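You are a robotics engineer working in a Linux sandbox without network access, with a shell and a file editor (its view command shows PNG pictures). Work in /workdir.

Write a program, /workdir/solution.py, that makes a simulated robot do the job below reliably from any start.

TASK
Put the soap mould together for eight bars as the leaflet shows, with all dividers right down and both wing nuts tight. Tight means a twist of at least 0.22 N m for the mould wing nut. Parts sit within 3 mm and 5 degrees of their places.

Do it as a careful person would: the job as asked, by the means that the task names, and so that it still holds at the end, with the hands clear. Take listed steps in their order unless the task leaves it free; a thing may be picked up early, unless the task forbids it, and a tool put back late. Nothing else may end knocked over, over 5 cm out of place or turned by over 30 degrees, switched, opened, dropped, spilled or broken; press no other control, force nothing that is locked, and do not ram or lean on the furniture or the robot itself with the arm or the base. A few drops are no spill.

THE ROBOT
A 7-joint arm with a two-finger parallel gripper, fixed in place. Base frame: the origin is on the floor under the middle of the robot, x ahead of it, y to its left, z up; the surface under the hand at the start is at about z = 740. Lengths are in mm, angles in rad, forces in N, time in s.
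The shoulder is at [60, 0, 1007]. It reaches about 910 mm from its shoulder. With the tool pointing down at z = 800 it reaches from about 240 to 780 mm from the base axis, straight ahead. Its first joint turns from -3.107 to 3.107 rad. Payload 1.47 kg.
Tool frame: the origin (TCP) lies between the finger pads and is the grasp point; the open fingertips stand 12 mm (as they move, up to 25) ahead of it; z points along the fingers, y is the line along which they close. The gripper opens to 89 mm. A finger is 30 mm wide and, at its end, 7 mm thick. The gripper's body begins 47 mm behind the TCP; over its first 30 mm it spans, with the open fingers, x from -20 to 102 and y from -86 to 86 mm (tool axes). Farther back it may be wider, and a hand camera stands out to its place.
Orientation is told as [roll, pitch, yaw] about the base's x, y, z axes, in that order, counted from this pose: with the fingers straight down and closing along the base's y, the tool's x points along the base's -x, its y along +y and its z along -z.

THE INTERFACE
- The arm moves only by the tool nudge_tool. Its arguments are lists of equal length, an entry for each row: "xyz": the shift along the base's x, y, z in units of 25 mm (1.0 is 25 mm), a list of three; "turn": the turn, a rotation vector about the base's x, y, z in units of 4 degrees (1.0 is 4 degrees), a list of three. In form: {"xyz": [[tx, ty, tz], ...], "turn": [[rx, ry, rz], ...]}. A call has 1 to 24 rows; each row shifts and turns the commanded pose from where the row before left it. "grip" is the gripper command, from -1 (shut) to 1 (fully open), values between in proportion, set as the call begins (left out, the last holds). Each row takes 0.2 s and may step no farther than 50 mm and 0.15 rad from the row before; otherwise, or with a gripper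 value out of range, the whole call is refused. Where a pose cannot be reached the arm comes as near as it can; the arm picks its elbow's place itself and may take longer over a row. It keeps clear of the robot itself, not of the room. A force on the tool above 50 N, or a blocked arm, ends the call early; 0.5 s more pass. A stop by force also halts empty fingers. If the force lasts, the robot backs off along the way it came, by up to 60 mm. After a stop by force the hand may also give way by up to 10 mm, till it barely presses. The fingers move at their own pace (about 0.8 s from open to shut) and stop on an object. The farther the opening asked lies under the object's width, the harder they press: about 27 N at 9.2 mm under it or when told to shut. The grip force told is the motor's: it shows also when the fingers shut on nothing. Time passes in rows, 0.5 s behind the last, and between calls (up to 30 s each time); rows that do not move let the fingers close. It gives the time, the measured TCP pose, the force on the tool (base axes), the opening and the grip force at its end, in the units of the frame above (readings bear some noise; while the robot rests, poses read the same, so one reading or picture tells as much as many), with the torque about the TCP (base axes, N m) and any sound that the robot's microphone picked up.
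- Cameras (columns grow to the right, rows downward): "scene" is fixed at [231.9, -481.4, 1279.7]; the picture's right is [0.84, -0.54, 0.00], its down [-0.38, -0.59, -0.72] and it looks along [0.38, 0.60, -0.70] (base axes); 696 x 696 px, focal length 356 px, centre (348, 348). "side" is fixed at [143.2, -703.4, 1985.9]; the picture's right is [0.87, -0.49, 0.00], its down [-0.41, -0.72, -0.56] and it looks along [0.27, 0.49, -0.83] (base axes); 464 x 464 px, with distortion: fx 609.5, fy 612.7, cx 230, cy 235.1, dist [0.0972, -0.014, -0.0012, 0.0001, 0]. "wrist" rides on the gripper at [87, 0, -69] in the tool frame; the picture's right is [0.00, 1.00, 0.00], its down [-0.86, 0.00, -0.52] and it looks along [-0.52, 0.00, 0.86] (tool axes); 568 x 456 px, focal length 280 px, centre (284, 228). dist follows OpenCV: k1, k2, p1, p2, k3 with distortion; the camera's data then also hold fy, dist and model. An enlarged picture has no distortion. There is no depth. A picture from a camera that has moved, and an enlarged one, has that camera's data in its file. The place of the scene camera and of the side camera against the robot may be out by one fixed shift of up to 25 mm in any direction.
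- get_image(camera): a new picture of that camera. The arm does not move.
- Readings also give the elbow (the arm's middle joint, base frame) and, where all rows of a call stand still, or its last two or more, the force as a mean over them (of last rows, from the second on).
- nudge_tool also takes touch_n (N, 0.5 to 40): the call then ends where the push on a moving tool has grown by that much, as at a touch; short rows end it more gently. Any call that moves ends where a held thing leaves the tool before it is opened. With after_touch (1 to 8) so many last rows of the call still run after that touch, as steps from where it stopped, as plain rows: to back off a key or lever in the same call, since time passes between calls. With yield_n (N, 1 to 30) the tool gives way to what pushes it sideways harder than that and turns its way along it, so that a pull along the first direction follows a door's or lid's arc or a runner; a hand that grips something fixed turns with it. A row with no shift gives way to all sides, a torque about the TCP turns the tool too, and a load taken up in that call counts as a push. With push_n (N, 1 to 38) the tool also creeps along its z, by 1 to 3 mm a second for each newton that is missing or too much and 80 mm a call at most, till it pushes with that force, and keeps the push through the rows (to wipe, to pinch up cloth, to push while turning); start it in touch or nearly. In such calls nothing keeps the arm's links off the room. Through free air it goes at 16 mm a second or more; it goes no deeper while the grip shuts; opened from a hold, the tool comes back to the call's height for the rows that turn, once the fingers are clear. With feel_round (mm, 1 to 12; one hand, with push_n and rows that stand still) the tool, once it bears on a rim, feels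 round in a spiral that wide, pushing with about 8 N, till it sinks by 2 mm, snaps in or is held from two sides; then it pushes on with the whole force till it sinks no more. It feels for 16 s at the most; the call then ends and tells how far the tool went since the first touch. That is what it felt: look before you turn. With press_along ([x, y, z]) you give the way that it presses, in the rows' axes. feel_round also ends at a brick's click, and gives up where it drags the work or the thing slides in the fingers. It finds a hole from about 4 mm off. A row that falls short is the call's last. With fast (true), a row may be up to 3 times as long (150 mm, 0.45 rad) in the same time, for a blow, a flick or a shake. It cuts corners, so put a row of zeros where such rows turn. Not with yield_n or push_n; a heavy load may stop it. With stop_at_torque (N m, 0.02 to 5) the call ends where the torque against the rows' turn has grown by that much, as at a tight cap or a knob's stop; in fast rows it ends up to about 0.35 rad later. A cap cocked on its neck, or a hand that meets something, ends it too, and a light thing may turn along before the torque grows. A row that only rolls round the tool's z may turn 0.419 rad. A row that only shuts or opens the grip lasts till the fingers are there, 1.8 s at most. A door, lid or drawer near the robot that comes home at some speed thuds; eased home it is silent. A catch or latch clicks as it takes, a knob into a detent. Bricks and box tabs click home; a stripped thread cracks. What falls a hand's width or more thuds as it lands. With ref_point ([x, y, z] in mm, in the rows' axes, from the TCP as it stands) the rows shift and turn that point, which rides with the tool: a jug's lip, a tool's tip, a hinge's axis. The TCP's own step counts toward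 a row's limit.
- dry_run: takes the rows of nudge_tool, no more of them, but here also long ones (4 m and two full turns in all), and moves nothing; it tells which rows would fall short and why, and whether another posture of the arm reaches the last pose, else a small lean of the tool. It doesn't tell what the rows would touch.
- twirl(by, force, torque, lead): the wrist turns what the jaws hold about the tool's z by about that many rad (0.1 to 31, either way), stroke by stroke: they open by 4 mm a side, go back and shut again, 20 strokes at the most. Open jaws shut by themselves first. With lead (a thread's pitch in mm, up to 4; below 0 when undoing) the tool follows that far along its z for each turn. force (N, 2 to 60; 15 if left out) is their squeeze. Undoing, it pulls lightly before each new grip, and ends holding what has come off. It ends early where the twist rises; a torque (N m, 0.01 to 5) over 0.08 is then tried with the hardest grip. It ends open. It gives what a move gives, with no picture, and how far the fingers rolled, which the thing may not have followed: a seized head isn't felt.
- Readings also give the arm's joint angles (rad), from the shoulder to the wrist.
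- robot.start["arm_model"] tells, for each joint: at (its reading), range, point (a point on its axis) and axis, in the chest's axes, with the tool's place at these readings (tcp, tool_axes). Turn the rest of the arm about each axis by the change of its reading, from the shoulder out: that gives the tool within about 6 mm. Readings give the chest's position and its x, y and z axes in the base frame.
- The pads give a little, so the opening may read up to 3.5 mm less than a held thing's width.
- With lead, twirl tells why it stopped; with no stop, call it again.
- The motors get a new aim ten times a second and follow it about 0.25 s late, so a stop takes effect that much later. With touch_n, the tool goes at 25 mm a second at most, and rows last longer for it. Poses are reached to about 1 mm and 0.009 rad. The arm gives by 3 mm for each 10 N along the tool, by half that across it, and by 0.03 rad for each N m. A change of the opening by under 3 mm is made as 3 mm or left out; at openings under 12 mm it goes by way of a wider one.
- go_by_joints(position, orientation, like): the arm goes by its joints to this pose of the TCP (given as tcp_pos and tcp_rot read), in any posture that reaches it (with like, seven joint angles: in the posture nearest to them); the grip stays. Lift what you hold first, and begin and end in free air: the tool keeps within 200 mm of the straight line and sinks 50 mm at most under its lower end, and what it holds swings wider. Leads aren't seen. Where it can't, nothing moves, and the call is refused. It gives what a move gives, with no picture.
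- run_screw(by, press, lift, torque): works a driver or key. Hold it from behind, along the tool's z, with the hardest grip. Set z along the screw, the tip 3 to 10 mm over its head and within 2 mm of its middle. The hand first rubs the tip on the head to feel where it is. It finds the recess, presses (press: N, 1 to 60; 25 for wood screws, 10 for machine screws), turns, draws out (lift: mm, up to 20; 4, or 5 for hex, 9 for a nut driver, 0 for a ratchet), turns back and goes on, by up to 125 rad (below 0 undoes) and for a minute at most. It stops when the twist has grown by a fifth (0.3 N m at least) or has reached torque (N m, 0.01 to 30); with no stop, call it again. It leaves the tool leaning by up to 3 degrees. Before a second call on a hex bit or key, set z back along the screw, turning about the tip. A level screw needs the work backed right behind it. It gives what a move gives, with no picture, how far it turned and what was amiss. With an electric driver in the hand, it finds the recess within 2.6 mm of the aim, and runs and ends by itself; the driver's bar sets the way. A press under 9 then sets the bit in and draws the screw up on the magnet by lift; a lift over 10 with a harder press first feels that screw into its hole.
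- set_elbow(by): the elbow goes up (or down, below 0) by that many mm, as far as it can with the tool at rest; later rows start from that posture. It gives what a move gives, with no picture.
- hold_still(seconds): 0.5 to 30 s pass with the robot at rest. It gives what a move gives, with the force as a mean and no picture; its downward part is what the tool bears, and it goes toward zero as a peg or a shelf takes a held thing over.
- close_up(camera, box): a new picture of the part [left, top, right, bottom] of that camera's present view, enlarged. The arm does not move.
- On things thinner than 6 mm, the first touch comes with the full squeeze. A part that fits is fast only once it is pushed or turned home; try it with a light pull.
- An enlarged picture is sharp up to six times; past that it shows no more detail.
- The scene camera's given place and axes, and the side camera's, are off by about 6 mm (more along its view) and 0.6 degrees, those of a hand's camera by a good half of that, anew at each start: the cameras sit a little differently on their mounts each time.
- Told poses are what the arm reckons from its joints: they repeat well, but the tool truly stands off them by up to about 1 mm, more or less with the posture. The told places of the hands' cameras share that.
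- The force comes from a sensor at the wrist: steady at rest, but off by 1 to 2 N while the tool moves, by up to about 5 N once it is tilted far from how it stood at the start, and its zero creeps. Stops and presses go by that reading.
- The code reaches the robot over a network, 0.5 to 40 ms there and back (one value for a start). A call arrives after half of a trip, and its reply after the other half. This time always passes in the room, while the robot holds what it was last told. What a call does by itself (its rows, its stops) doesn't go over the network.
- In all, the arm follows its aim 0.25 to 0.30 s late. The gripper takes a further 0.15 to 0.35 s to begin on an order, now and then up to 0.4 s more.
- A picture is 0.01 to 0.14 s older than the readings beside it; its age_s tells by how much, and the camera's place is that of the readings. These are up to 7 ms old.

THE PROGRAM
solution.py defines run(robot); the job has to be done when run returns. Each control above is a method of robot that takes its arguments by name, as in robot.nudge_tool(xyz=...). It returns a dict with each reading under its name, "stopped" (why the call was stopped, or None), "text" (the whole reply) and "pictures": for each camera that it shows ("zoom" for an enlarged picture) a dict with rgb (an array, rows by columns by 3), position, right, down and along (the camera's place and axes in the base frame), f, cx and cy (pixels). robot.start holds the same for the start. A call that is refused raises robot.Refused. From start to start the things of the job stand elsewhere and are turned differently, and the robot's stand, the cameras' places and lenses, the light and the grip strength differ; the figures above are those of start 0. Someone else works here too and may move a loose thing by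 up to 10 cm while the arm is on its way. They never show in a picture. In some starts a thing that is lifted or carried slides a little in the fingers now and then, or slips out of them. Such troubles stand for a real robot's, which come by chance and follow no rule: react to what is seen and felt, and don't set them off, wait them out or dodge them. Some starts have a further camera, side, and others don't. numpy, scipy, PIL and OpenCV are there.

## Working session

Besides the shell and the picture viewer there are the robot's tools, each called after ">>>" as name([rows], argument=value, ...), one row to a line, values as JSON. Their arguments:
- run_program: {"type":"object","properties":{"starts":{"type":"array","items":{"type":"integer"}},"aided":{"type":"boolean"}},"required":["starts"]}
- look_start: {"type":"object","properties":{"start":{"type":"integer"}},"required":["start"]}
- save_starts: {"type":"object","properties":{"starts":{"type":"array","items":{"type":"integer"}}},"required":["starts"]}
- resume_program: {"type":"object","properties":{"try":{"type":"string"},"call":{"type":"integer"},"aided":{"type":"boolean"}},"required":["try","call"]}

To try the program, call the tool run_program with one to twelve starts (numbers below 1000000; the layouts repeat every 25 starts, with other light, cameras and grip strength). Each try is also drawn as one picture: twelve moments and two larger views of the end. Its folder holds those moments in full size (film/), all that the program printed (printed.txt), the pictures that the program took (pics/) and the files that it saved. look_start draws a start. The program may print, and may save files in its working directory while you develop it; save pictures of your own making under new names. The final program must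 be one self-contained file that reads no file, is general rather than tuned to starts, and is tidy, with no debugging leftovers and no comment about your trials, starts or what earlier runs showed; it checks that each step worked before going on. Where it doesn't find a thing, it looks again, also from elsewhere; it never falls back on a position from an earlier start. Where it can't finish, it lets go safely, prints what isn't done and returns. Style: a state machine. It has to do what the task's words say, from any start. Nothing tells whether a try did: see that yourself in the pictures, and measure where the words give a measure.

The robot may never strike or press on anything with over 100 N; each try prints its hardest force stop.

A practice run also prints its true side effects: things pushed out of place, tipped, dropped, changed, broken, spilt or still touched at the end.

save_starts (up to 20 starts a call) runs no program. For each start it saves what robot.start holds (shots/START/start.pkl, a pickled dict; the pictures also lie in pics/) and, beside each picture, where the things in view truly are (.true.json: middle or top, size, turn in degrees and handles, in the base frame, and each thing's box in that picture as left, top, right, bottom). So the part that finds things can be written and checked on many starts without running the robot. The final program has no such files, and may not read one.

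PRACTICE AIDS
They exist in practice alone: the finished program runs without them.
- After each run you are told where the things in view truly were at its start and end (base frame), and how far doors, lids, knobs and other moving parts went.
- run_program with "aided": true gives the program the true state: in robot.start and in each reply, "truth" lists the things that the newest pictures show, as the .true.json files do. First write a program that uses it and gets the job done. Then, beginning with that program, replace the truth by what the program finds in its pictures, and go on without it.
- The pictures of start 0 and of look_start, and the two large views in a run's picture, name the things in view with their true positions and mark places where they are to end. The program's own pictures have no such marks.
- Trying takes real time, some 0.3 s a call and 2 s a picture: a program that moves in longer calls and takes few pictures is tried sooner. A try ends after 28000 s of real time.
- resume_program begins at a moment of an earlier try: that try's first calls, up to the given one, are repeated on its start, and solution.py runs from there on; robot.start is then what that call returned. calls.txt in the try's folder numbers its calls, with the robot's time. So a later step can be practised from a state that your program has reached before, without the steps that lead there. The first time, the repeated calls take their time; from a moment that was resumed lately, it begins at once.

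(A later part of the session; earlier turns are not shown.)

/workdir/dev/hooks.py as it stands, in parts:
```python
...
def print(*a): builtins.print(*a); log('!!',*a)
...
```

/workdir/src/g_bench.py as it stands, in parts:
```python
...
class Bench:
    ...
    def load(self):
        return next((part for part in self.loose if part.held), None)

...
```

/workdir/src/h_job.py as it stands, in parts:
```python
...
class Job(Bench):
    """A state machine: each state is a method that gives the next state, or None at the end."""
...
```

View /workdir/runs/045_start137/film.png

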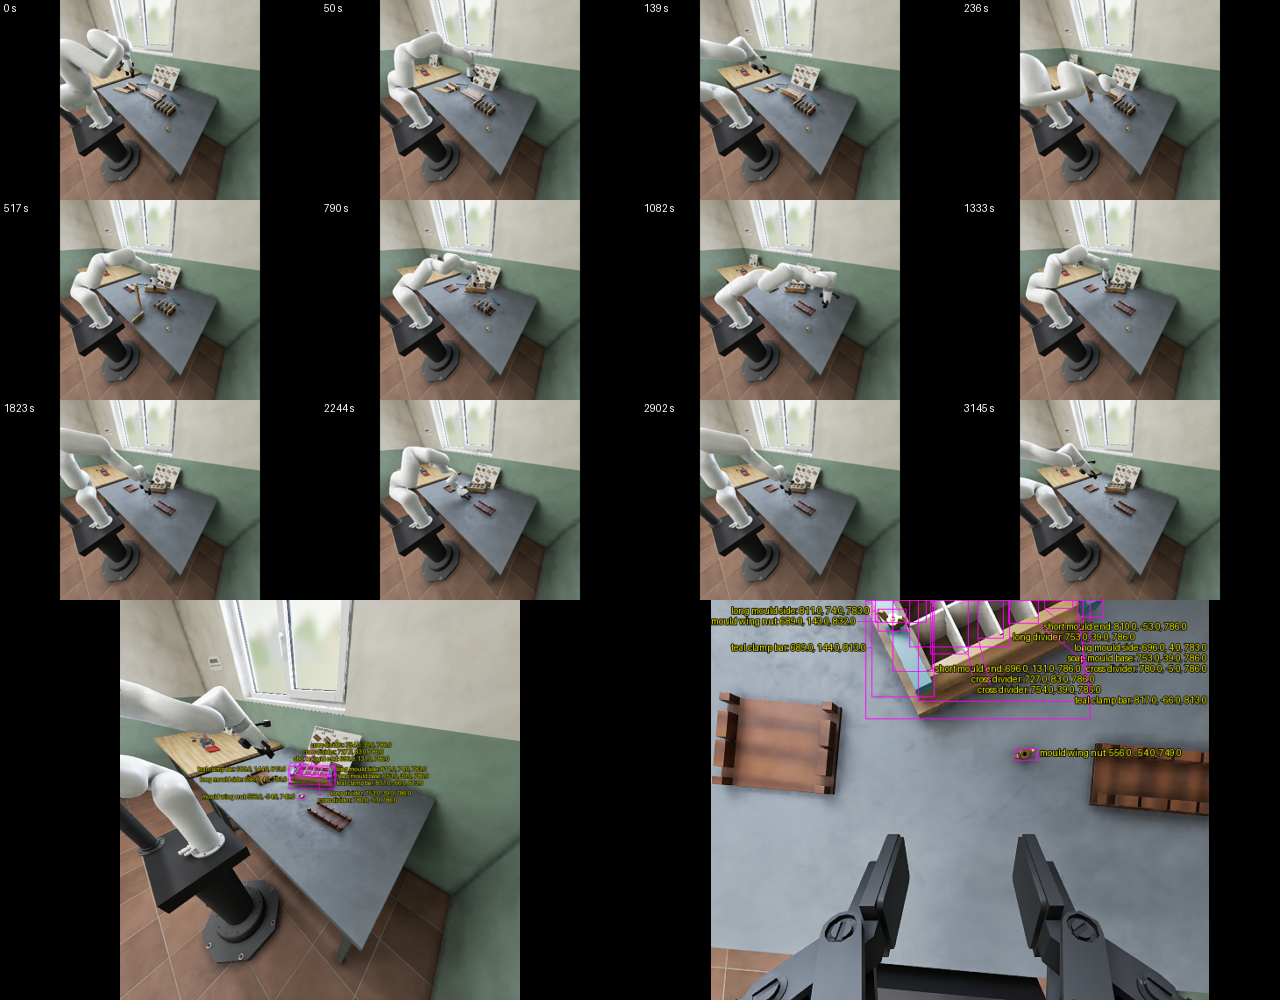

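```bash
cd /workdir && ls runs/045_start137/pics | head -60 | tr '\n' ' '; cat mont.py; grep -n "get_image" runs/045_start137/calls.txt | head -30 | tr '\n' ';'
```

```text
000_scene.json 000_scene.png 000_side.json 000_side.png 000_wrist.json 000_wrist.png 007_wrist.json 007_wrist.png 011_wrist.json 011_wrist.png 015_wrist.json 015_wrist.png 018_wrist.json 018_wrist.png 022_wrist.json 022_wrist.png 027_wrist.json 027_wrist.png 031_wrist.json 031_wrist.png 036_wrist.json 036_wrist.png 042_wrist.json 042_wrist.png 045_wrist.json 045_wrist.png 053_wrist.json 053_wrist.png 063_wrist.json 063_wrist.png 072_wrist.json 072_wrist.png 093_wrist.json 093_wrist.png 096_wrist.json 096_wrist.png 1002_zoom.json 1002_zoom.png 100_wrist.json 100_wrist.png 1020_zoom.json 1020_zoom.png 1028_zoom.json 1028_zoom.png 1032_zoom.json 1032_zoom.png 103_wrist.json 103_wrist.png 1050_zoom.json 1050_zoom.png 1058_zoom.json 1058_zoom.png 1061_zoom.json 1061_zoom.png 1079_wrist.json 1079_wrist.png 107_wrist.json 107_wrist.png 1082_wrist.json 1082_wrist.png import sys, cv2, numpy as np
def montage(files, out, cols=3, w=None):
    ims=[cv2.imread(f) for f in files]
    if w: ims=[cv2.resize(i,(w,int(i.shape[0]*w/i.shape[1])),interpolation=cv2.INTER_AREA) for i in ims]
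    H=max(i.shape[0] for i in ims); W=max(i.shape[1] for i in ims)
    rows=(len(ims)+cols-1)//cols
    M=np.zeros((H*rows,W*cols,3),np.uint8)
    for k,i in enumerate(ims):
        M[k//cols*H:k//cols*H+i.shape[0], k%cols*W:k%cols*W+i.shape[1]]=i
    cv2.imwrite(out,M)
if __name__=='__main__':
    montage(sys.argv[4:], sys.argv[1], int(sys.argv[2]), int(sys.argv[3]) or None)
6:6 8.0 s get_image;9:9 12.2 s get_image;12:12 16.0 s get_image;15:15 19.3 s get_image;18:18 22.6 s get_image;22:22 26.9 s get_image;26:26 30.8 s get_image;30:30 38.6 s get_image;35:35 47.8 s get_image;37:37 50.2 s get_image;43:43 74.3 s get_image;51:51 89.0 s get_image;58:58 100.2 s get_image;75:75 125.0 s get_image;78:78 129.3 s get_image;81:81 132.7 s get_image;84:84 136.1 s get_image;87:87 139.4 s get_image;91:91 143.7 s get_image;95:95 147.5 s get_image;99:99 167.4 s get_image;104:104 174.1 s get_image;113:113 187.6 s get_image;116:116 190.0 s get_image;119:119 192.3 s get_image;122:122 194.8 s get_image;126:126 212.7 s get_image;131:131 219.6 s get_image;134:134 225.6 s get_image;146:146 243.3 s get_image;
```

```bash
cd /workdir/runs/045_start137/pics && ls *_wrist.png | sort -n | head -24 | tail -17 | tr '\n' ' '; python3 /workdir/mont.py /tmp/m.png 4 400 $(ls *_wrist.png | sort -n | head -24 | tail -16)
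```

```text
031_wrist.png 036_wrist.png 042_wrist.png 045_wrist.png 053_wrist.png 063_wrist.png 072_wrist.png 093_wrist.png 096_wrist.png 100_wrist.png 103_wrist.png 107_wrist.png 111_wrist.png 116_wrist.png 121_wrist.png 127_wrist.png 137_wrist.png 
```

View /tmp/m.png

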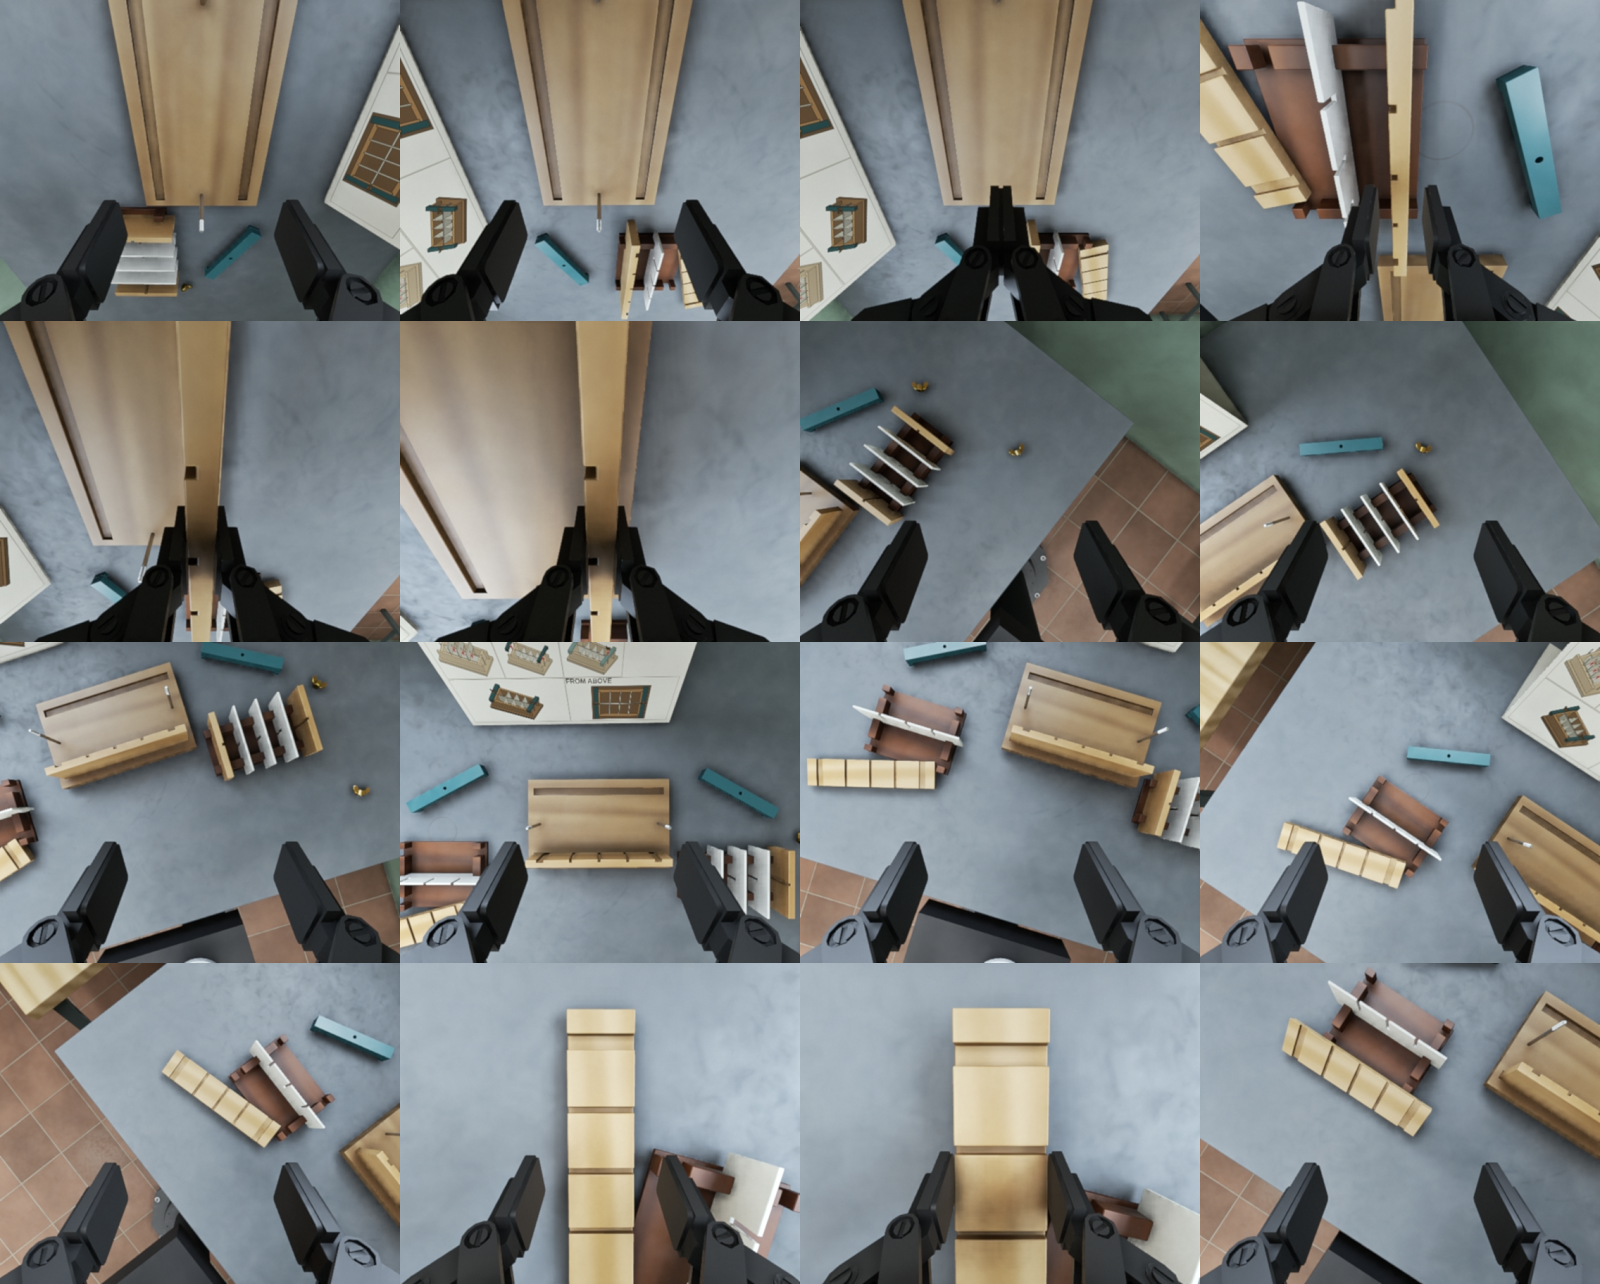

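```bash
cd /workdir/runs/045_start137/pics && F=$(ls *_wrist.png | sort -n | head -56 | tail -32); echo $F; python3 /workdir/mont.py /tmp/m.png 6 280 $F
```

```text
140_wrist.png 143_wrist.png 147_wrist.png 152_wrist.png 157_wrist.png 161_wrist.png 174_wrist.png 177_wrist.png 182_wrist.png 192_wrist.png 197_wrist.png 202_wrist.png 206_wrist.png 209_wrist.png 214_wrist.png 233_wrist.png 236_wrist.png 240_wrist.png 243_wrist.png 246_wrist.png 249_wrist.png 254_wrist.png 257_wrist.png 260_wrist.png 263_wrist.png 266_wrist.png 270_wrist.png 275_wrist.png 281_wrist.png 286_wrist.png 289_wrist.png 300_wrist.png
```

View /tmp/m.png

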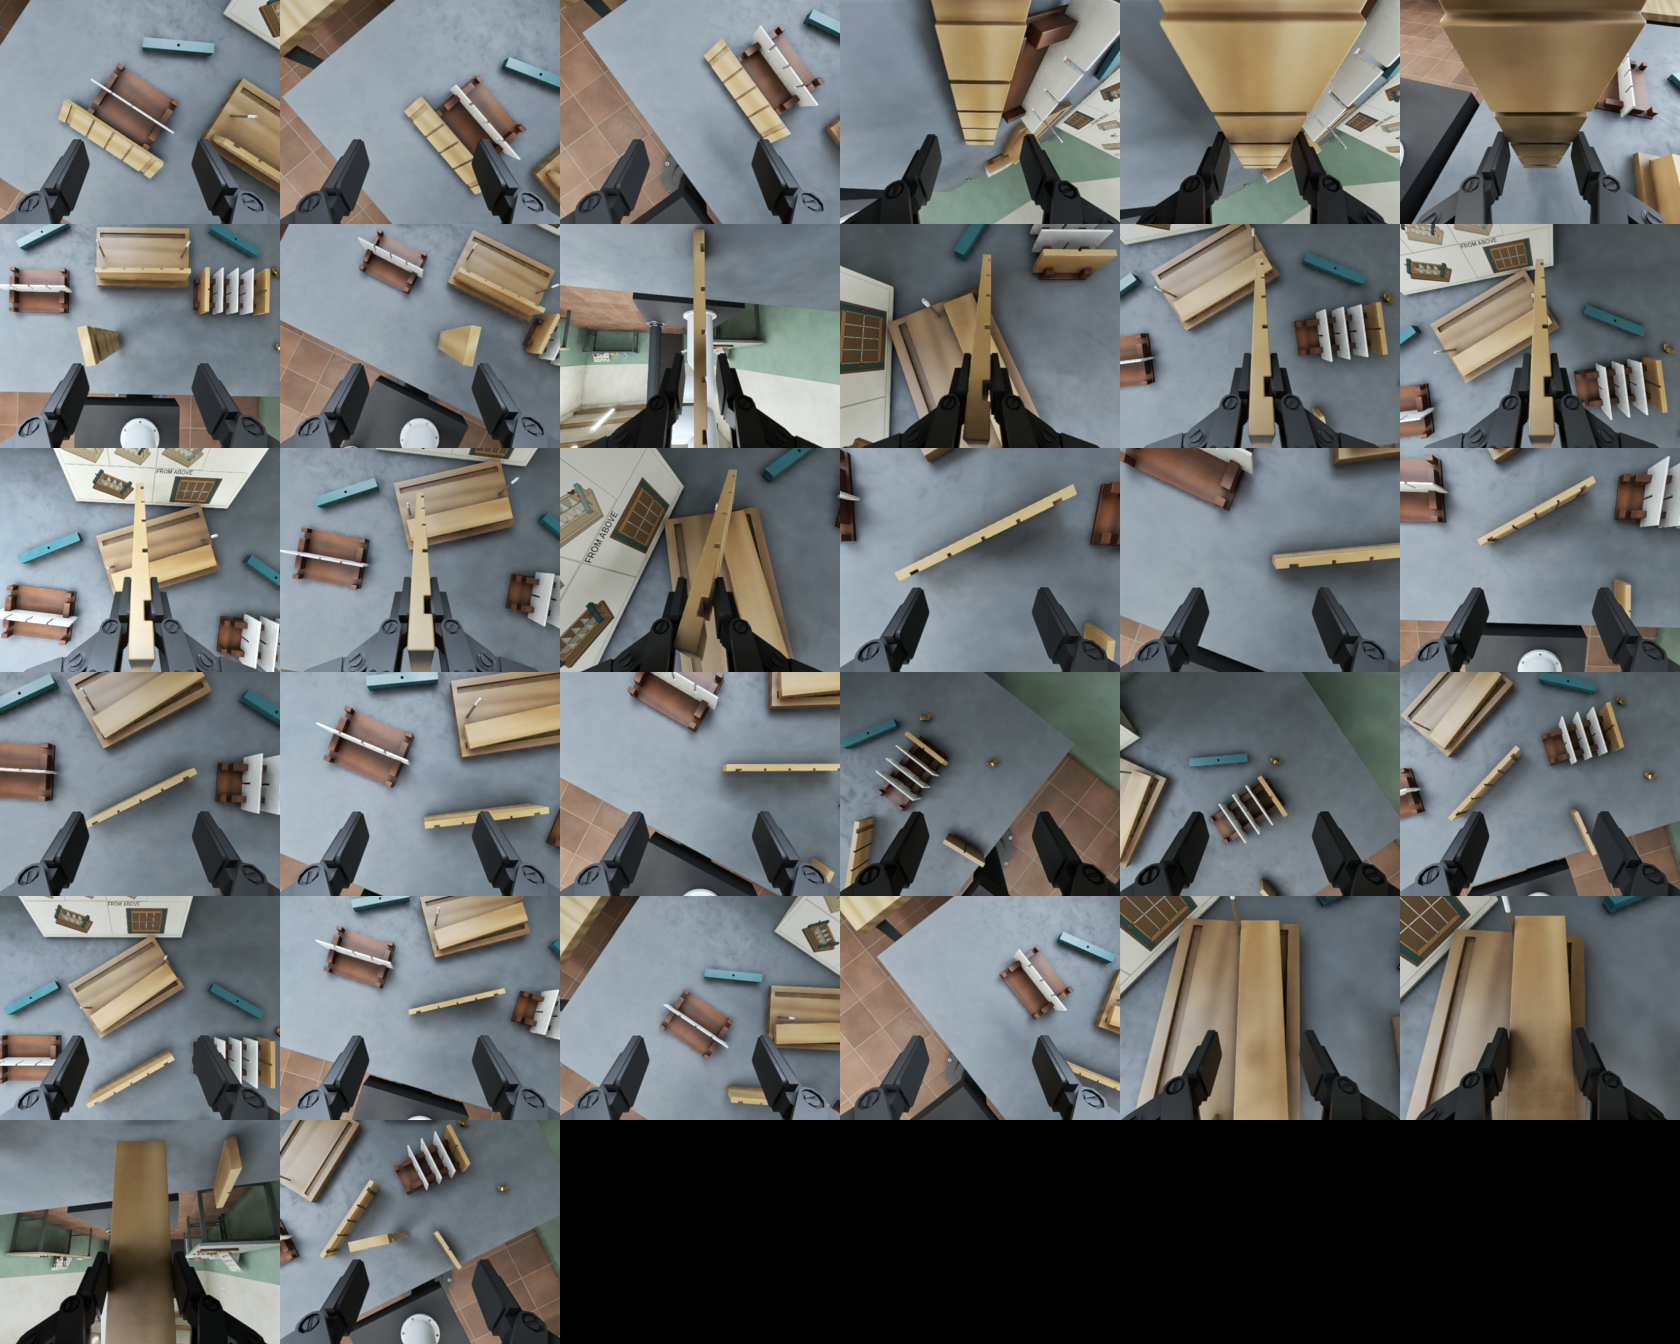

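```bash
cd /workdir && sed -n 60,140p dev/hooks.py | cut -c1-220; sed -n 128,160p runs/045_start137/calls.txt | tr '\n' ';'; for n in 174 177 182 192; do python3 -c "
import json;d=json.load(open('runs/045_start137/pics/${n}_wrist.json'));print($n,d.get('position'),d.get('along'),d.get('right'))"; done
```

```text
Search.rectangles=rect
import builtins,warnings; warnings.simplefilter('ignore')
def print(*a): builtins.print(*a); log('!!',*a)
SH={'long mould side':SIDE,'short mould end':END,'long divider':LONG_DIVIDER,'cross divider':CROSS_DIVIDER,'teal clamp bar':BAR}
for _n in ('fit','search',):
    def _mk(f,n):
        def g(self,nut,*a):
            self.depth=getattr(self,'depth',0)+1; r=f(self,nut,*a); self.depth-=1
            if not self.depth:
                log('  nut',n,[v.n for v in self.views],'%.2f'%r,desc(nut.pose),'held' if nut.held else '')
                for v in self.views: mark(v,[('wing nut',v.frame_of(nut).copy())],self.eye.mount)
            return r
        return g
    setattr(NutOutline,_n,_mk(getattr(NutOutline,_n),_n))
G=globals()
class Pk(pickle.Pickler):
    def persistent_id(s,o):
        if isinstance(o,Spy): return 'ROBOT'
        if isinstance(o,(Shape,Body,type)):
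            for k,v in G.items():
                if v is o and (not isinstance(o,type) or o.__module__==Spy.__module__): return k
class Un(pickle.Unpickler):
    def persistent_load(s,k): return s.robot if k=='ROBOT' else G[k]
STATES=[]
def wrap_states():
    import inspect,re
    src=open(__file__).read() if '__file__' in G else open('solution.py').read()
    names=set(re.findall(r'(?:return|else|state =|state,) self\.(\w+)(?![\w(.\[])',src))
    for name,f in list(vars(Job).items()):
        if callable(f) and name in names:
            def mk(f,name):
                def g(self):
                    log('==',name,'#%d'%CALLS[0],*([ab(self.plan.part.shape),'c%.1f'%self.plan.grasp.cost,'seat' if self.plan.seat else desc(self.plan.rest[-1])] if name=='approach' else []))
                    if name in CK: Pk(open('ck_%d_%s.pkl'%(CALLS[0],name),'wb')).dump(self)
                    return f(self)
                g.__name__=name
                return g
            setattr(Job,name,mk(f,name))
CK=('choose','study_nut','screw','carry_nut','search','recover','carry'); RESUME=None
_cs=Job.count_setback
def count_setback(self,reason):
    if isinstance(reason,Exception) and not isinstance(reason,Trouble): log(''.join(traceback.format_exception(reason)))
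    _cs(self,reason)
Job.count_setback=count_setback
def dump(): pickle.dump(VIEWS,open('views.pkl','wb'))
def run(robot):
    wrap_states(); t0=time.process_time()
    if RESUME:
        u=Un(open(RESUME,'rb')); u.robot=Spy(robot); job=u.load(); job.arm.__dict__.setdefault('out_of_reach',[]); job.__dict__.setdefault('rests_used',[]); n,st=RESUME.split('ck_')[-1][:-4].split('_',1); CALLS[0]=int(n)
    else: job=Job(Spy(robot))
    try: job.run()
    except Exception: log(traceback.format_exc()); print(traceback.format_exc()[-400:])
    for s in job.seats:
        if s.part: log(s.name,desc(inv(s.pose)@s.part.pose))
    import resource; log('cpu',time.process_time()-t0,'MB',resource.getrusage(0).ru_maxrss//1024); dump()
128 216.2 s nudge_tool;129 218.1 s nudge_tool;130 219.6 s nudge_tool;131 219.6 s get_image;132 224.5 s nudge_tool;133 225.6 s nudge_tool;134 225.6 s get_image;135 226.4 s nudge_tool;136 229.1 s nudge_tool;137 231.4 s nudge_tool;138 232.2 s nudge_tool;139 233.5 s nudge_tool;140 235.2 s nudge_tool;141 236.4 s nudge_tool;142 237.8 s nudge_tool;143 240.6 s go_by_joints;144 242.5 s nudge_tool;145 243.2 s nudge_tool;146 243.3 s get_image;147 245.9 s nudge_tool;148 246.6 s nudge_tool;149 246.6 s get_image;150 248.6 s nudge_tool;151 253.3 s nudge_tool;152 254.8 s nudge_tool;153 254.8 s get_image;154 255.8 s nudge_tool;155 258.1 s nudge_tool;156 259.4 s nudge_tool;157 261.0 s nudge_tool;158 266.5 s nudge_tool;159 271.2 s nudge_tool;160 272.8 s nudge_tool;174 [395.4, 6.7, 1197.9] [-0.0015, 0.0003, -1.0] [0.0213, -0.9998, -0.0003]
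177 [359.6, 150.4, 1197.8] [-0.0001, -0.003, -1.0] [0.4492, -0.8934, 0.0026]
182 [555.9, 122.6, 903.8] [-0.9591, -0.2366, -0.1555] [0.2384, -0.9711, 0.007]
192 [711.9, -5.2, 1008.5] [-0.0063, -0.152, -0.9883] [-1.0, 0.0008, 0.0062]
```

```bash
cd /workdir && cat > dev/x19.py <<'E'

_choose=Job.choose
def choose(self):
    if CALLS[0]>STOP_AT: return None
    return _choose(self)
Job.choose=choose
STOP_AT=170
E
./mk dev/x19.py; awk '/get_image|close_up/{n++; print n, $0}' runs/045_start137/calls.txt | sed -n 28,36p; ls runs/045_start137/pics/*_wrist.png | xargs -n1 basename | sort -n | sed -n 29,37p
```

```text
28 131 219.6 s get_image
29 134 225.6 s get_image
30 146 243.3 s get_image
31 149 246.6 s get_image
32 153 254.8 s get_image
33 162 273.5 s get_image
34 167 282.5 s get_image
35 171 287.1 s get_image
36 175 292.1 s get_image
157_wrist.png
161_wrist.png
174_wrist.png
177_wrist.png
182_wrist.png
192_wrist.png
197_wrist.png
202_wrist.png
206_wrist.png
```

>>> run_program(starts=[137], aided=true)

```text
start 137: the program ran to its end; ended at 329 s after 192 calls; force stops 0; side effects: none; picture: runs/046_start137/film.png
truly, at the start (base frame, mm): soap mould base middle [646.0, 3.0, 786.0], turned 91.0 degrees; long mould side middle [421.0, 393.0, 751.0], turned -75.0 degrees; long mould side middle [585.0, 332.0, 774.0], turned 90.0 degrees; short mould end middle [535.0, -187.0, 771.0], turned -180.0 degrees; short mould end middle [535.0, -363.0, 771.0], turned 0.0 degrees; long divider middle [535.0, 332.0, 771.0], turned -90.0 degrees; cross divider middle [535.0, -231.0, 771.0], turned 0.0 degrees; cross divider middle [535.0, -275.0, 771.0], turned 0.0 degrees; cross divider middle [535.0, -319.0, 771.0], turned 0.0 degrees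; teal clamp bar middle [718.0, 323.0, 750.0], turned 118.0 degrees; teal clamp bar middle [710.0, -291.0, 750.0], turned -119.0 degrees; mould wing nut middle [366.0, -452.0, 748.0], turned 64.0 degrees; mould wing nut middle [613.0, -433.0, 748.0], turned 38.0 degrees
truly, at the end (base frame, mm): soap mould base middle [646.0, 3.0, 786.0], turned 91.0 degrees; long mould side middle [427.0, 396.0, 750.0], turned -81.0 degrees; long mould side middle [713.0, 3.0, 783.0], turned -89.0 degrees; short mould end middle [535.0, -187.0, 771.0], turned -180.0 degrees; short mould end middle [535.0, -363.0, 771.0], turned 0.0 degrees; long divider middle [535.0, 332.0, 771.0], turned -90.0 degrees; cross divider middle [535.0, -231.0, 771.0], turned 0.0 degrees; cross divider middle [535.0, -275.0, 771.0], turned 0.0 degrees; cross divider middle [535.0, -319.0, 771.0], turned 0.0 degrees; teal clamp bar middle [718.0, 323.0, 750.0], turned 118.0 degrees; teal clamp bar middle [710.0, -291.0, 750.0], turned -119.0 degrees; mould wing nut middle [366.0, -452.0, 748.0], turned 64.0 degrees; mould wing nut middle [613.0, -433.0, 748.0], turned 38.0 degrees
Setback: the part has left the fingers
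Setback: the part has left the fingers
```

```bash
cd /workdir && cat > solution.py <<'E'
def run(robot):
    s=robot.start
    print({k:s.get(k) for k in ('t','tcp_pos','tcp_rot','force','wrist_torque','opening','joint angles','elbow','stopped')})
    print(s['text'][:600])
    robot.get_image(camera='scene')
    raise SystemError("probe only")
E
sed -n 153,163p runs/045_start137/calls.txt
```

```text
153 254.8 s get_image
154 255.8 s nudge_tool
155 258.1 s nudge_tool
156 259.4 s nudge_tool
157 261.0 s nudge_tool
158 266.5 s nudge_tool
159 271.2 s nudge_tool
160 272.8 s nudge_tool
161 273.5 s nudge_tool
162 273.5 s get_image
163 279.0 s nudge_tool
```

>>> resume_program(try="045_start137", call=157)

```text
start 137: the program crashed; ended at 261 s after 1 calls; force stops 0; side effects: mould side0 is still touched; picture: runs/047_start137/film.png
truly, at the start (base frame, mm): soap mould base middle [646.0, 3.0, 786.0], turned 91.0 degrees; long mould side middle [421.0, 393.0, 751.0], turned -75.0 degrees; long mould side middle [585.0, 332.0, 774.0], turned 90.0 degrees; short mould end middle [535.0, -187.0, 771.0], turned -180.0 degrees; short mould end middle [535.0, -363.0, 771.0], turned 0.0 degrees; long divider middle [535.0, 332.0, 771.0], turned -90.0 degrees; cross divider middle [535.0, -231.0, 771.0], turned 0.0 degrees; cross divider middle [535.0, -275.0, 771.0], turned 0.0 degrees; cross divider middle [535.0, -319.0, 771.0], turned 0.0 degrees; teal clamp bar middle [718.0, 323.0, 750.0], turned 118.0 degrees; teal clamp bar middle [710.0, -291.0, 750.0], turned -119.0 degrees; mould wing nut middle [366.0, -452.0, 748.0], turned 64.0 degrees; mould wing nut middle [613.0, -433.0, 748.0], turned 38.0 degrees
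truly, at the end (base frame, mm): soap mould base middle [646.0, 3.0, 786.0], turned 91.0 degrees; long mould side middle [379.0, 80.0, 899.0], turned 38.0 degrees; long mould side middle [579.0, 2.0, 783.0], turned -89.0 degrees; short mould end middle [535.0, -187.0, 771.0], turned -180.0 degrees; short mould end middle [535.0, -363.0, 771.0], turned 0.0 degrees; long divider middle [535.0, 332.0, 771.0], turned -90.0 degrees; cross divider middle [535.0, -231.0, 771.0], turned 0.0 degrees; cross divider middle [535.0, -275.0, 771.0], turned 0.0 degrees; cross divider middle [535.0, -319.0, 771.0], turned 0.0 degrees; teal clamp bar middle [718.0, 323.0, 750.0], turned 118.0 degrees; teal clamp bar middle [710.0, -291.0, 750.0], turned -119.0 degrees; mould wing nut middle [366.0, -452.0, 748.0], turned 64.0 degrees; mould wing nut middle [613.0, -433.0, 748.0], turned 38.0 degrees
{'t': 261.0, 'tcp_pos': [408.0, 87.1, 915.0], 'tcp_rot': [0.012, -0.869, -2.909], 'force': [0.2, -0.2, -3.2], 'wrist_torque': [-0.01, 0.2, -0.06], 'opening': 13.9, 'joint angles': [0.168, 0.424, 0.093, 1.719, -0.023, 1.868, 0.035], 'elbow': [224.8, 33.1, 1251.9], 'stopped': None}
t: 261.0
tcp_pos: [408.0, 87.1, 915.0]
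tcp_rot: [0.012, -0.869, -2.909]
force: [0.2, -0.2, -3.2]
wrist_torque: [-0.01, 0.2, -0.06]
opening: 13.9
gripper_force: 23.3
joint angles: [0.168, 0.424, 0.093, 1.719, -0.023, 1.868, 0.035]
elbow: [224.8, 33.1, 1251.9]
joints allow a turn about the tool's z of: [3.142, -4.363]
chest position: [0.1, -0.1, 1006.9]
chest axes: [[1.0, 0.0, 0.0], [0.0, 1.0, 0.0], [0.0, 0.0, 1.0]]
Traceback (most recent call last):
  File "solution.py", line 6, in run
    raise SystemError("probe only")
SystemError: probe only
```

>>> resume_program(try="045_start137", call=158)

```text
start 137: the program crashed; ended at 267 s after 1 calls; force stops 0; side effects: none; picture: runs/048_start137/film.png
truly, at the start (base frame, mm): soap mould base middle [646.0, 3.0, 786.0], turned 91.0 degrees; long mould side middle [421.0, 393.0, 751.0], turned -75.0 degrees; long mould side middle [585.0, 332.0, 774.0], turned 90.0 degrees; short mould end middle [535.0, -187.0, 771.0], turned -180.0 degrees; short mould end middle [535.0, -363.0, 771.0], turned 0.0 degrees; long divider middle [535.0, 332.0, 771.0], turned -90.0 degrees; cross divider middle [535.0, -231.0, 771.0], turned 0.0 degrees; cross divider middle [535.0, -275.0, 771.0], turned 0.0 degrees; cross divider middle [535.0, -319.0, 771.0], turned 0.0 degrees; teal clamp bar middle [718.0, 323.0, 750.0], turned 118.0 degrees; teal clamp bar middle [710.0, -291.0, 750.0], turned -119.0 degrees; mould wing nut middle [366.0, -452.0, 748.0], turned 64.0 degrees; mould wing nut middle [613.0, -433.0, 748.0], turned 38.0 degrees
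truly, at the end (base frame, mm): soap mould base middle [646.0, 3.0, 786.0], turned 91.0 degrees; long mould side middle [298.0, 108.0, 774.0], turned -52.0 degrees; long mould side middle [579.0, 2.0, 783.0], turned -89.0 degrees; short mould end middle [535.0, -187.0, 771.0], turned -180.0 degrees; short mould end middle [535.0, -363.0, 771.0], turned 0.0 degrees; long divider middle [535.0, 332.0, 771.0], turned -90.0 degrees; cross divider middle [535.0, -231.0, 771.0], turned 0.0 degrees; cross divider middle [535.0, -275.0, 771.0], turned 0.0 degrees; cross divider middle [535.0, -319.0, 771.0], turned 0.0 degrees; teal clamp bar middle [718.0, 323.0, 750.0], turned 118.0 degrees; teal clamp bar middle [710.0, -291.0, 750.0], turned -119.0 degrees; mould wing nut middle [366.0, -452.0, 748.0], turned 64.0 degrees; mould wing nut middle [613.0, -433.0, 748.0], turned 38.0 degrees
{'t': 266.6, 'tcp_pos': [358.0, 33.2, 984.2], 'tcp_rot': [0.005, 0.108, 2.259], 'force': [-0.2, -0.5, 0.0], 'wrist_torque': [0.08, -0.01, 0.02], 'opening': 0.0, 'joint angles': [-0.079, -0.674, 0.215, 2.578, 0.044, 1.168, 0.962], 'elbow': [-81.2, 22.1, 1267.9], 'stopped': 'stopped in row 24: the held thing left the tool; the commanded pose is now the measured one'}
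t: 266.6
tcp_pos: [358.0, 33.2, 984.2]
tcp_rot: [0.005, 0.108, 2.259]
force: [-0.2, -0.5, 0.0]
wrist_torque: [0.08, -0.01, 0.02]
opening: 0.0
gripper_force: 17.6
joint angles: [-0.079, -0.674, 0.215, 2.578, 0.044, 1.168, 0.962]
elbow: [-81.2, 22.1, 1267.9]
joints allow a turn about the tool's z of: [0.873, -5.411]
chest position: [0.1, -0.1, 1006.9]
chest axes: [[1.0, 0.0, 0.0], [0.0, 1.0, 0.0], [0.0, 0.0, 1.0]]
heard: thud
stopped in row 24: the held thing left the tool; the commanded pose is now the measured one
Traceback (most recent call last):
  File "solution.py", line 6, in run
    raise SystemError("probe only")
SystemError: probe only
```

>>> resume_program(try="045_start137", call=159)

```text
start 137: the program crashed; ended at 270 s after 1 calls; force stops 0; side effects: mould side0 is still touched; picture: runs/049_start137/film.png
truly, at the start (base frame, mm): soap mould base middle [646.0, 3.0, 786.0], turned 91.0 degrees; long mould side middle [421.0, 393.0, 751.0], turned -75.0 degrees; long mould side middle [585.0, 332.0, 774.0], turned 90.0 degrees; short mould end middle [535.0, -187.0, 771.0], turned -180.0 degrees; short mould end middle [535.0, -363.0, 771.0], turned 0.0 degrees; long divider middle [535.0, 332.0, 771.0], turned -90.0 degrees; cross divider middle [535.0, -231.0, 771.0], turned 0.0 degrees; cross divider middle [535.0, -275.0, 771.0], turned 0.0 degrees; cross divider middle [535.0, -319.0, 771.0], turned 0.0 degrees; teal clamp bar middle [718.0, 323.0, 750.0], turned 118.0 degrees; teal clamp bar middle [710.0, -291.0, 750.0], turned -119.0 degrees; mould wing nut middle [366.0, -452.0, 748.0], turned 64.0 degrees; mould wing nut middle [613.0, -433.0, 748.0], turned 38.0 degrees
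truly, at the end (base frame, mm): soap mould base middle [646.0, 3.0, 786.0], turned 91.0 degrees; long mould side middle [196.0, 70.0, 747.0], turned -15.0 degrees; long mould side middle [579.0, 2.0, 783.0], turned -89.0 degrees; short mould end middle [535.0, -187.0, 771.0], turned -180.0 degrees; short mould end middle [535.0, -363.0, 771.0], turned 0.0 degrees; long divider middle [535.0, 332.0, 771.0], turned -90.0 degrees; cross divider middle [535.0, -231.0, 771.0], turned 0.0 degrees; cross divider middle [535.0, -275.0, 771.0], turned 0.0 degrees; cross divider middle [535.0, -319.0, 771.0], turned 0.0 degrees; teal clamp bar middle [718.0, 323.0, 750.0], turned 118.0 degrees; teal clamp bar middle [710.0, -291.0, 750.0], turned -119.0 degrees; mould wing nut middle [366.0, -452.0, 748.0], turned 64.0 degrees; mould wing nut middle [613.0, -433.0, 748.0], turned 38.0 degrees; soap mould leaflet middle [955.0, 65.0, 873.0], turned -89.0 degrees
{'t': 269.8, 'tcp_pos': [704.0, 35.8, 984.3], 'tcp_rot': [0.256, 0.243, 2.034], 'force': [0.1, -0.5, 0.3], 'wrist_torque': [0.07, 0.01, 0.0], 'opening': 0.0, 'joint angles': [0.136, 1.065, 0.23, 0.37, -0.511, 1.901, 1.286], 'elbow': [336.8, 50.1, 1103.9], 'stopped': None}
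t: 269.8
tcp_pos: [704.0, 35.8, 984.3]
tcp_rot: [0.256, 0.243, 2.034]
force: [0.1, -0.5, 0.3]
wrist_torque: [0.07, 0.01, 0.0]
opening: 0.0
gripper_force: 17.7
joint angles: [0.136, 1.065, 0.23, 0.37, -0.511, 1.901, 1.286]
elbow: [336.8, 50.1, 1103.9]
out of reach, approached as far as the arm can: row 21 (row 21: the arm is stretched; short by 7.0 mm and 0.0 rad)
joints allow a turn about the tool's z of: [1.745, -4.363]
chest position: [0.1, -0.1, 1006.9]
chest axes: [[1.0, 0.0001, 0.0], [-0.0001, 1.0, 0.0], [0.0, 0.0, 1.0]]
Traceback (most recent call last):
  File "solution.py", line 6, in run
    raise SystemError("probe only")
SystemError: probe only
```

```bash
cd /workdir && cp /tmp/final_v1.py solution.py && python3 - <<'E'
for r in ('045_start138',):
    L=[l.split() for l in open('runs/%s/calls.txt'%r)]
    t0=0;out=[]
    for n,t,_,k in L:
        t=float(t); out.append('%s%s%.1f'%(n+':' if int(n)%10==0 else '',{'nudge_tool':'','get_image':'I','close_up':'Z','hold_still':'H','go_by_joints':'J','set_elbow':'E'}[k],t-t0)); t0=t
    print(r,' '.join(out[560:]))
E
```

```text
045_start138 5.5 2.3 E0.8 0.9 Z0.0 3.4 0.9 0.7 Z0.0 570:1.6 1.0 0.7 1.9 0.8 0.7 2.1 0.8 1.1 1.7 580:Z0.0 2.5 1.3 0.7 Z0.0 1.0 1.2 1.1 1.6 1.2 590:2.6 0.8 Z0.0 4.6 E0.9 0.9 0.7 Z0.0 1.3 1.0 600:E0.8 0.7 2.0 0.7 2.0 0.8 1.6 1.7 Z0.0 2.7 610:E1.1 0.8 Z0.0 1.3 2.8 1.2 1.5 1.3 4.0 0.7 620:0.7 Z0.0 4.2 0.9 Z0.0 1.4 1.0 0.7 0.7 1.9 630:0.8 1.9 0.8 1.6 1.7 Z0.0 3.6 0.7 Z0.0 1.1 640:3.0 1.1 1.5 1.3 4.1 E0.8 0.8 Z0.0 1.9 E0.9 650:0.9 Z0.0 1.5 1.0 E0.8 0.7 2.0 0.7 0.7 0.7 660:1.6 0.8 1.1 1.7 5.4 3.9 E0.9 0.7 I0.0 Z0.4 670:0.8 3.7 0.7 0.8 2.7 4.6 H1.0 1.9 1.3 0.7 680:2.3 1.9 3.7 1.3 0.8 2.3 1.8 4.5 2.1 0.7 690:2.4 1.3 3.7 1.3 0.8 2.3 1.8 5.7 2.1 0.7 700:2.4 1.8 4.6 1.4 0.7 2.3 1.3 4.2 1.3 0.7 710:2.3 1.6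 4.1 1.1 0.7 2.4 1.8 4.1 1.4 0.7 720:2.3 1.8 4.6 1.3 0.7 2.4 1.3 4.1 1.3 0.7 730:2.4 1.8 3.3 0.7 0.7 0.7 0.8 0.7 0.7 0.7 740:0.8 0.7 0.7 0.8 0.8 0.7 0.7 0.8 0.8 0.7 750:1.1 0.7 2.4 1.3 0.7 0.7 0.8 0.7 0.7 0.7 760:0.8 0.7 0.7 0.7 0.8 0.7 1.3 1.7 1.4 4.0 770:E1.1 1.1 Z0.0 4.6 E1.0 0.9 Z0.0 1.7 1.0 0.7 780:1.9 0.8 0.7 0.7 2.7 0.7 1.6 1.8 Z0.0 6.0 790:2.1 1.3 Z0.0 1.4 3.3 1.1 1.5 1.3 4.0 0.8 800:Z0.0 2.2 0.9 Z0.0 1.6 0.9 0.8 1.9 0.7 0.7 810:0.8 1.6 0.8 1.3 1.7 5.4 2.3 E1.1 0.7 0.8 820:I0.0 Z0.2 0.8 3.6 4.5 H1.0 2.6 1.7 0.7 2.3 830:1.9 6.1 1.3 0.8 2.3 1.3 3.9 0.8 0.7 0.7 840:0.7 0.8 0.7 0.7 0.7 0.8 0.7 0.7 0.7 0.8 850:0.7 0.7 0.7 0.8 0.7 0.7 0.7 0.8 0.7 0.7 860:0.7 0.8 0.7 0.7 0.7 1.4 0.7 2.3 1.5 0.8 870:0.7 0.7 0.7 0.8 0.7 0.7 0.7 0.8 0.7 0.7 880:0.7 0.8 0.7 0.7 0.7 0.8 0.7 0.7 0.7 0.8 890:0.7 0.7 0.7 0.8 0.7 0.7 0.7 0.8 0.7 0.7 900:0.7 H1.0 0.8 1.3 1.7 3.6 0.7 I0.0 1.1 0.8 910:2.4 1.1 H1.0 0.7 1.1 1.8 5.4 1.5 0.8 I0.0 920:1.1 0.9 2.5 1.3 H1.0 0.7 1.2 1.7 5.4 1.5 930:0.8 0.7 I0.0 1.2 1.5 3.0 1.9 5.0 1.4 0.7 940:2.3 1.3 4.1 1.4 0.7 2.3 1.5 3.9 1.3 0.7 950:2.3 1.6 4.5 2.1 0.7 2.3 1.3 4.2 1.1 0.7 960:2.3 1.9 4.5 2.1 0.7 2.3 1.3 4.2 1.3 0.7 970:2.5 1.3 4.1 1.4 0.7 2.3 1.3 1.5 0.7 0.7 980:0.7 0.8 0.7 0.7 0.7 0.8 0.7 0.7 0.8 0.7 990:0.7 0.7 0.8 0.8 0.7 1.3 1.7 3.6 E1.0 0.7 1000:I0.0
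```

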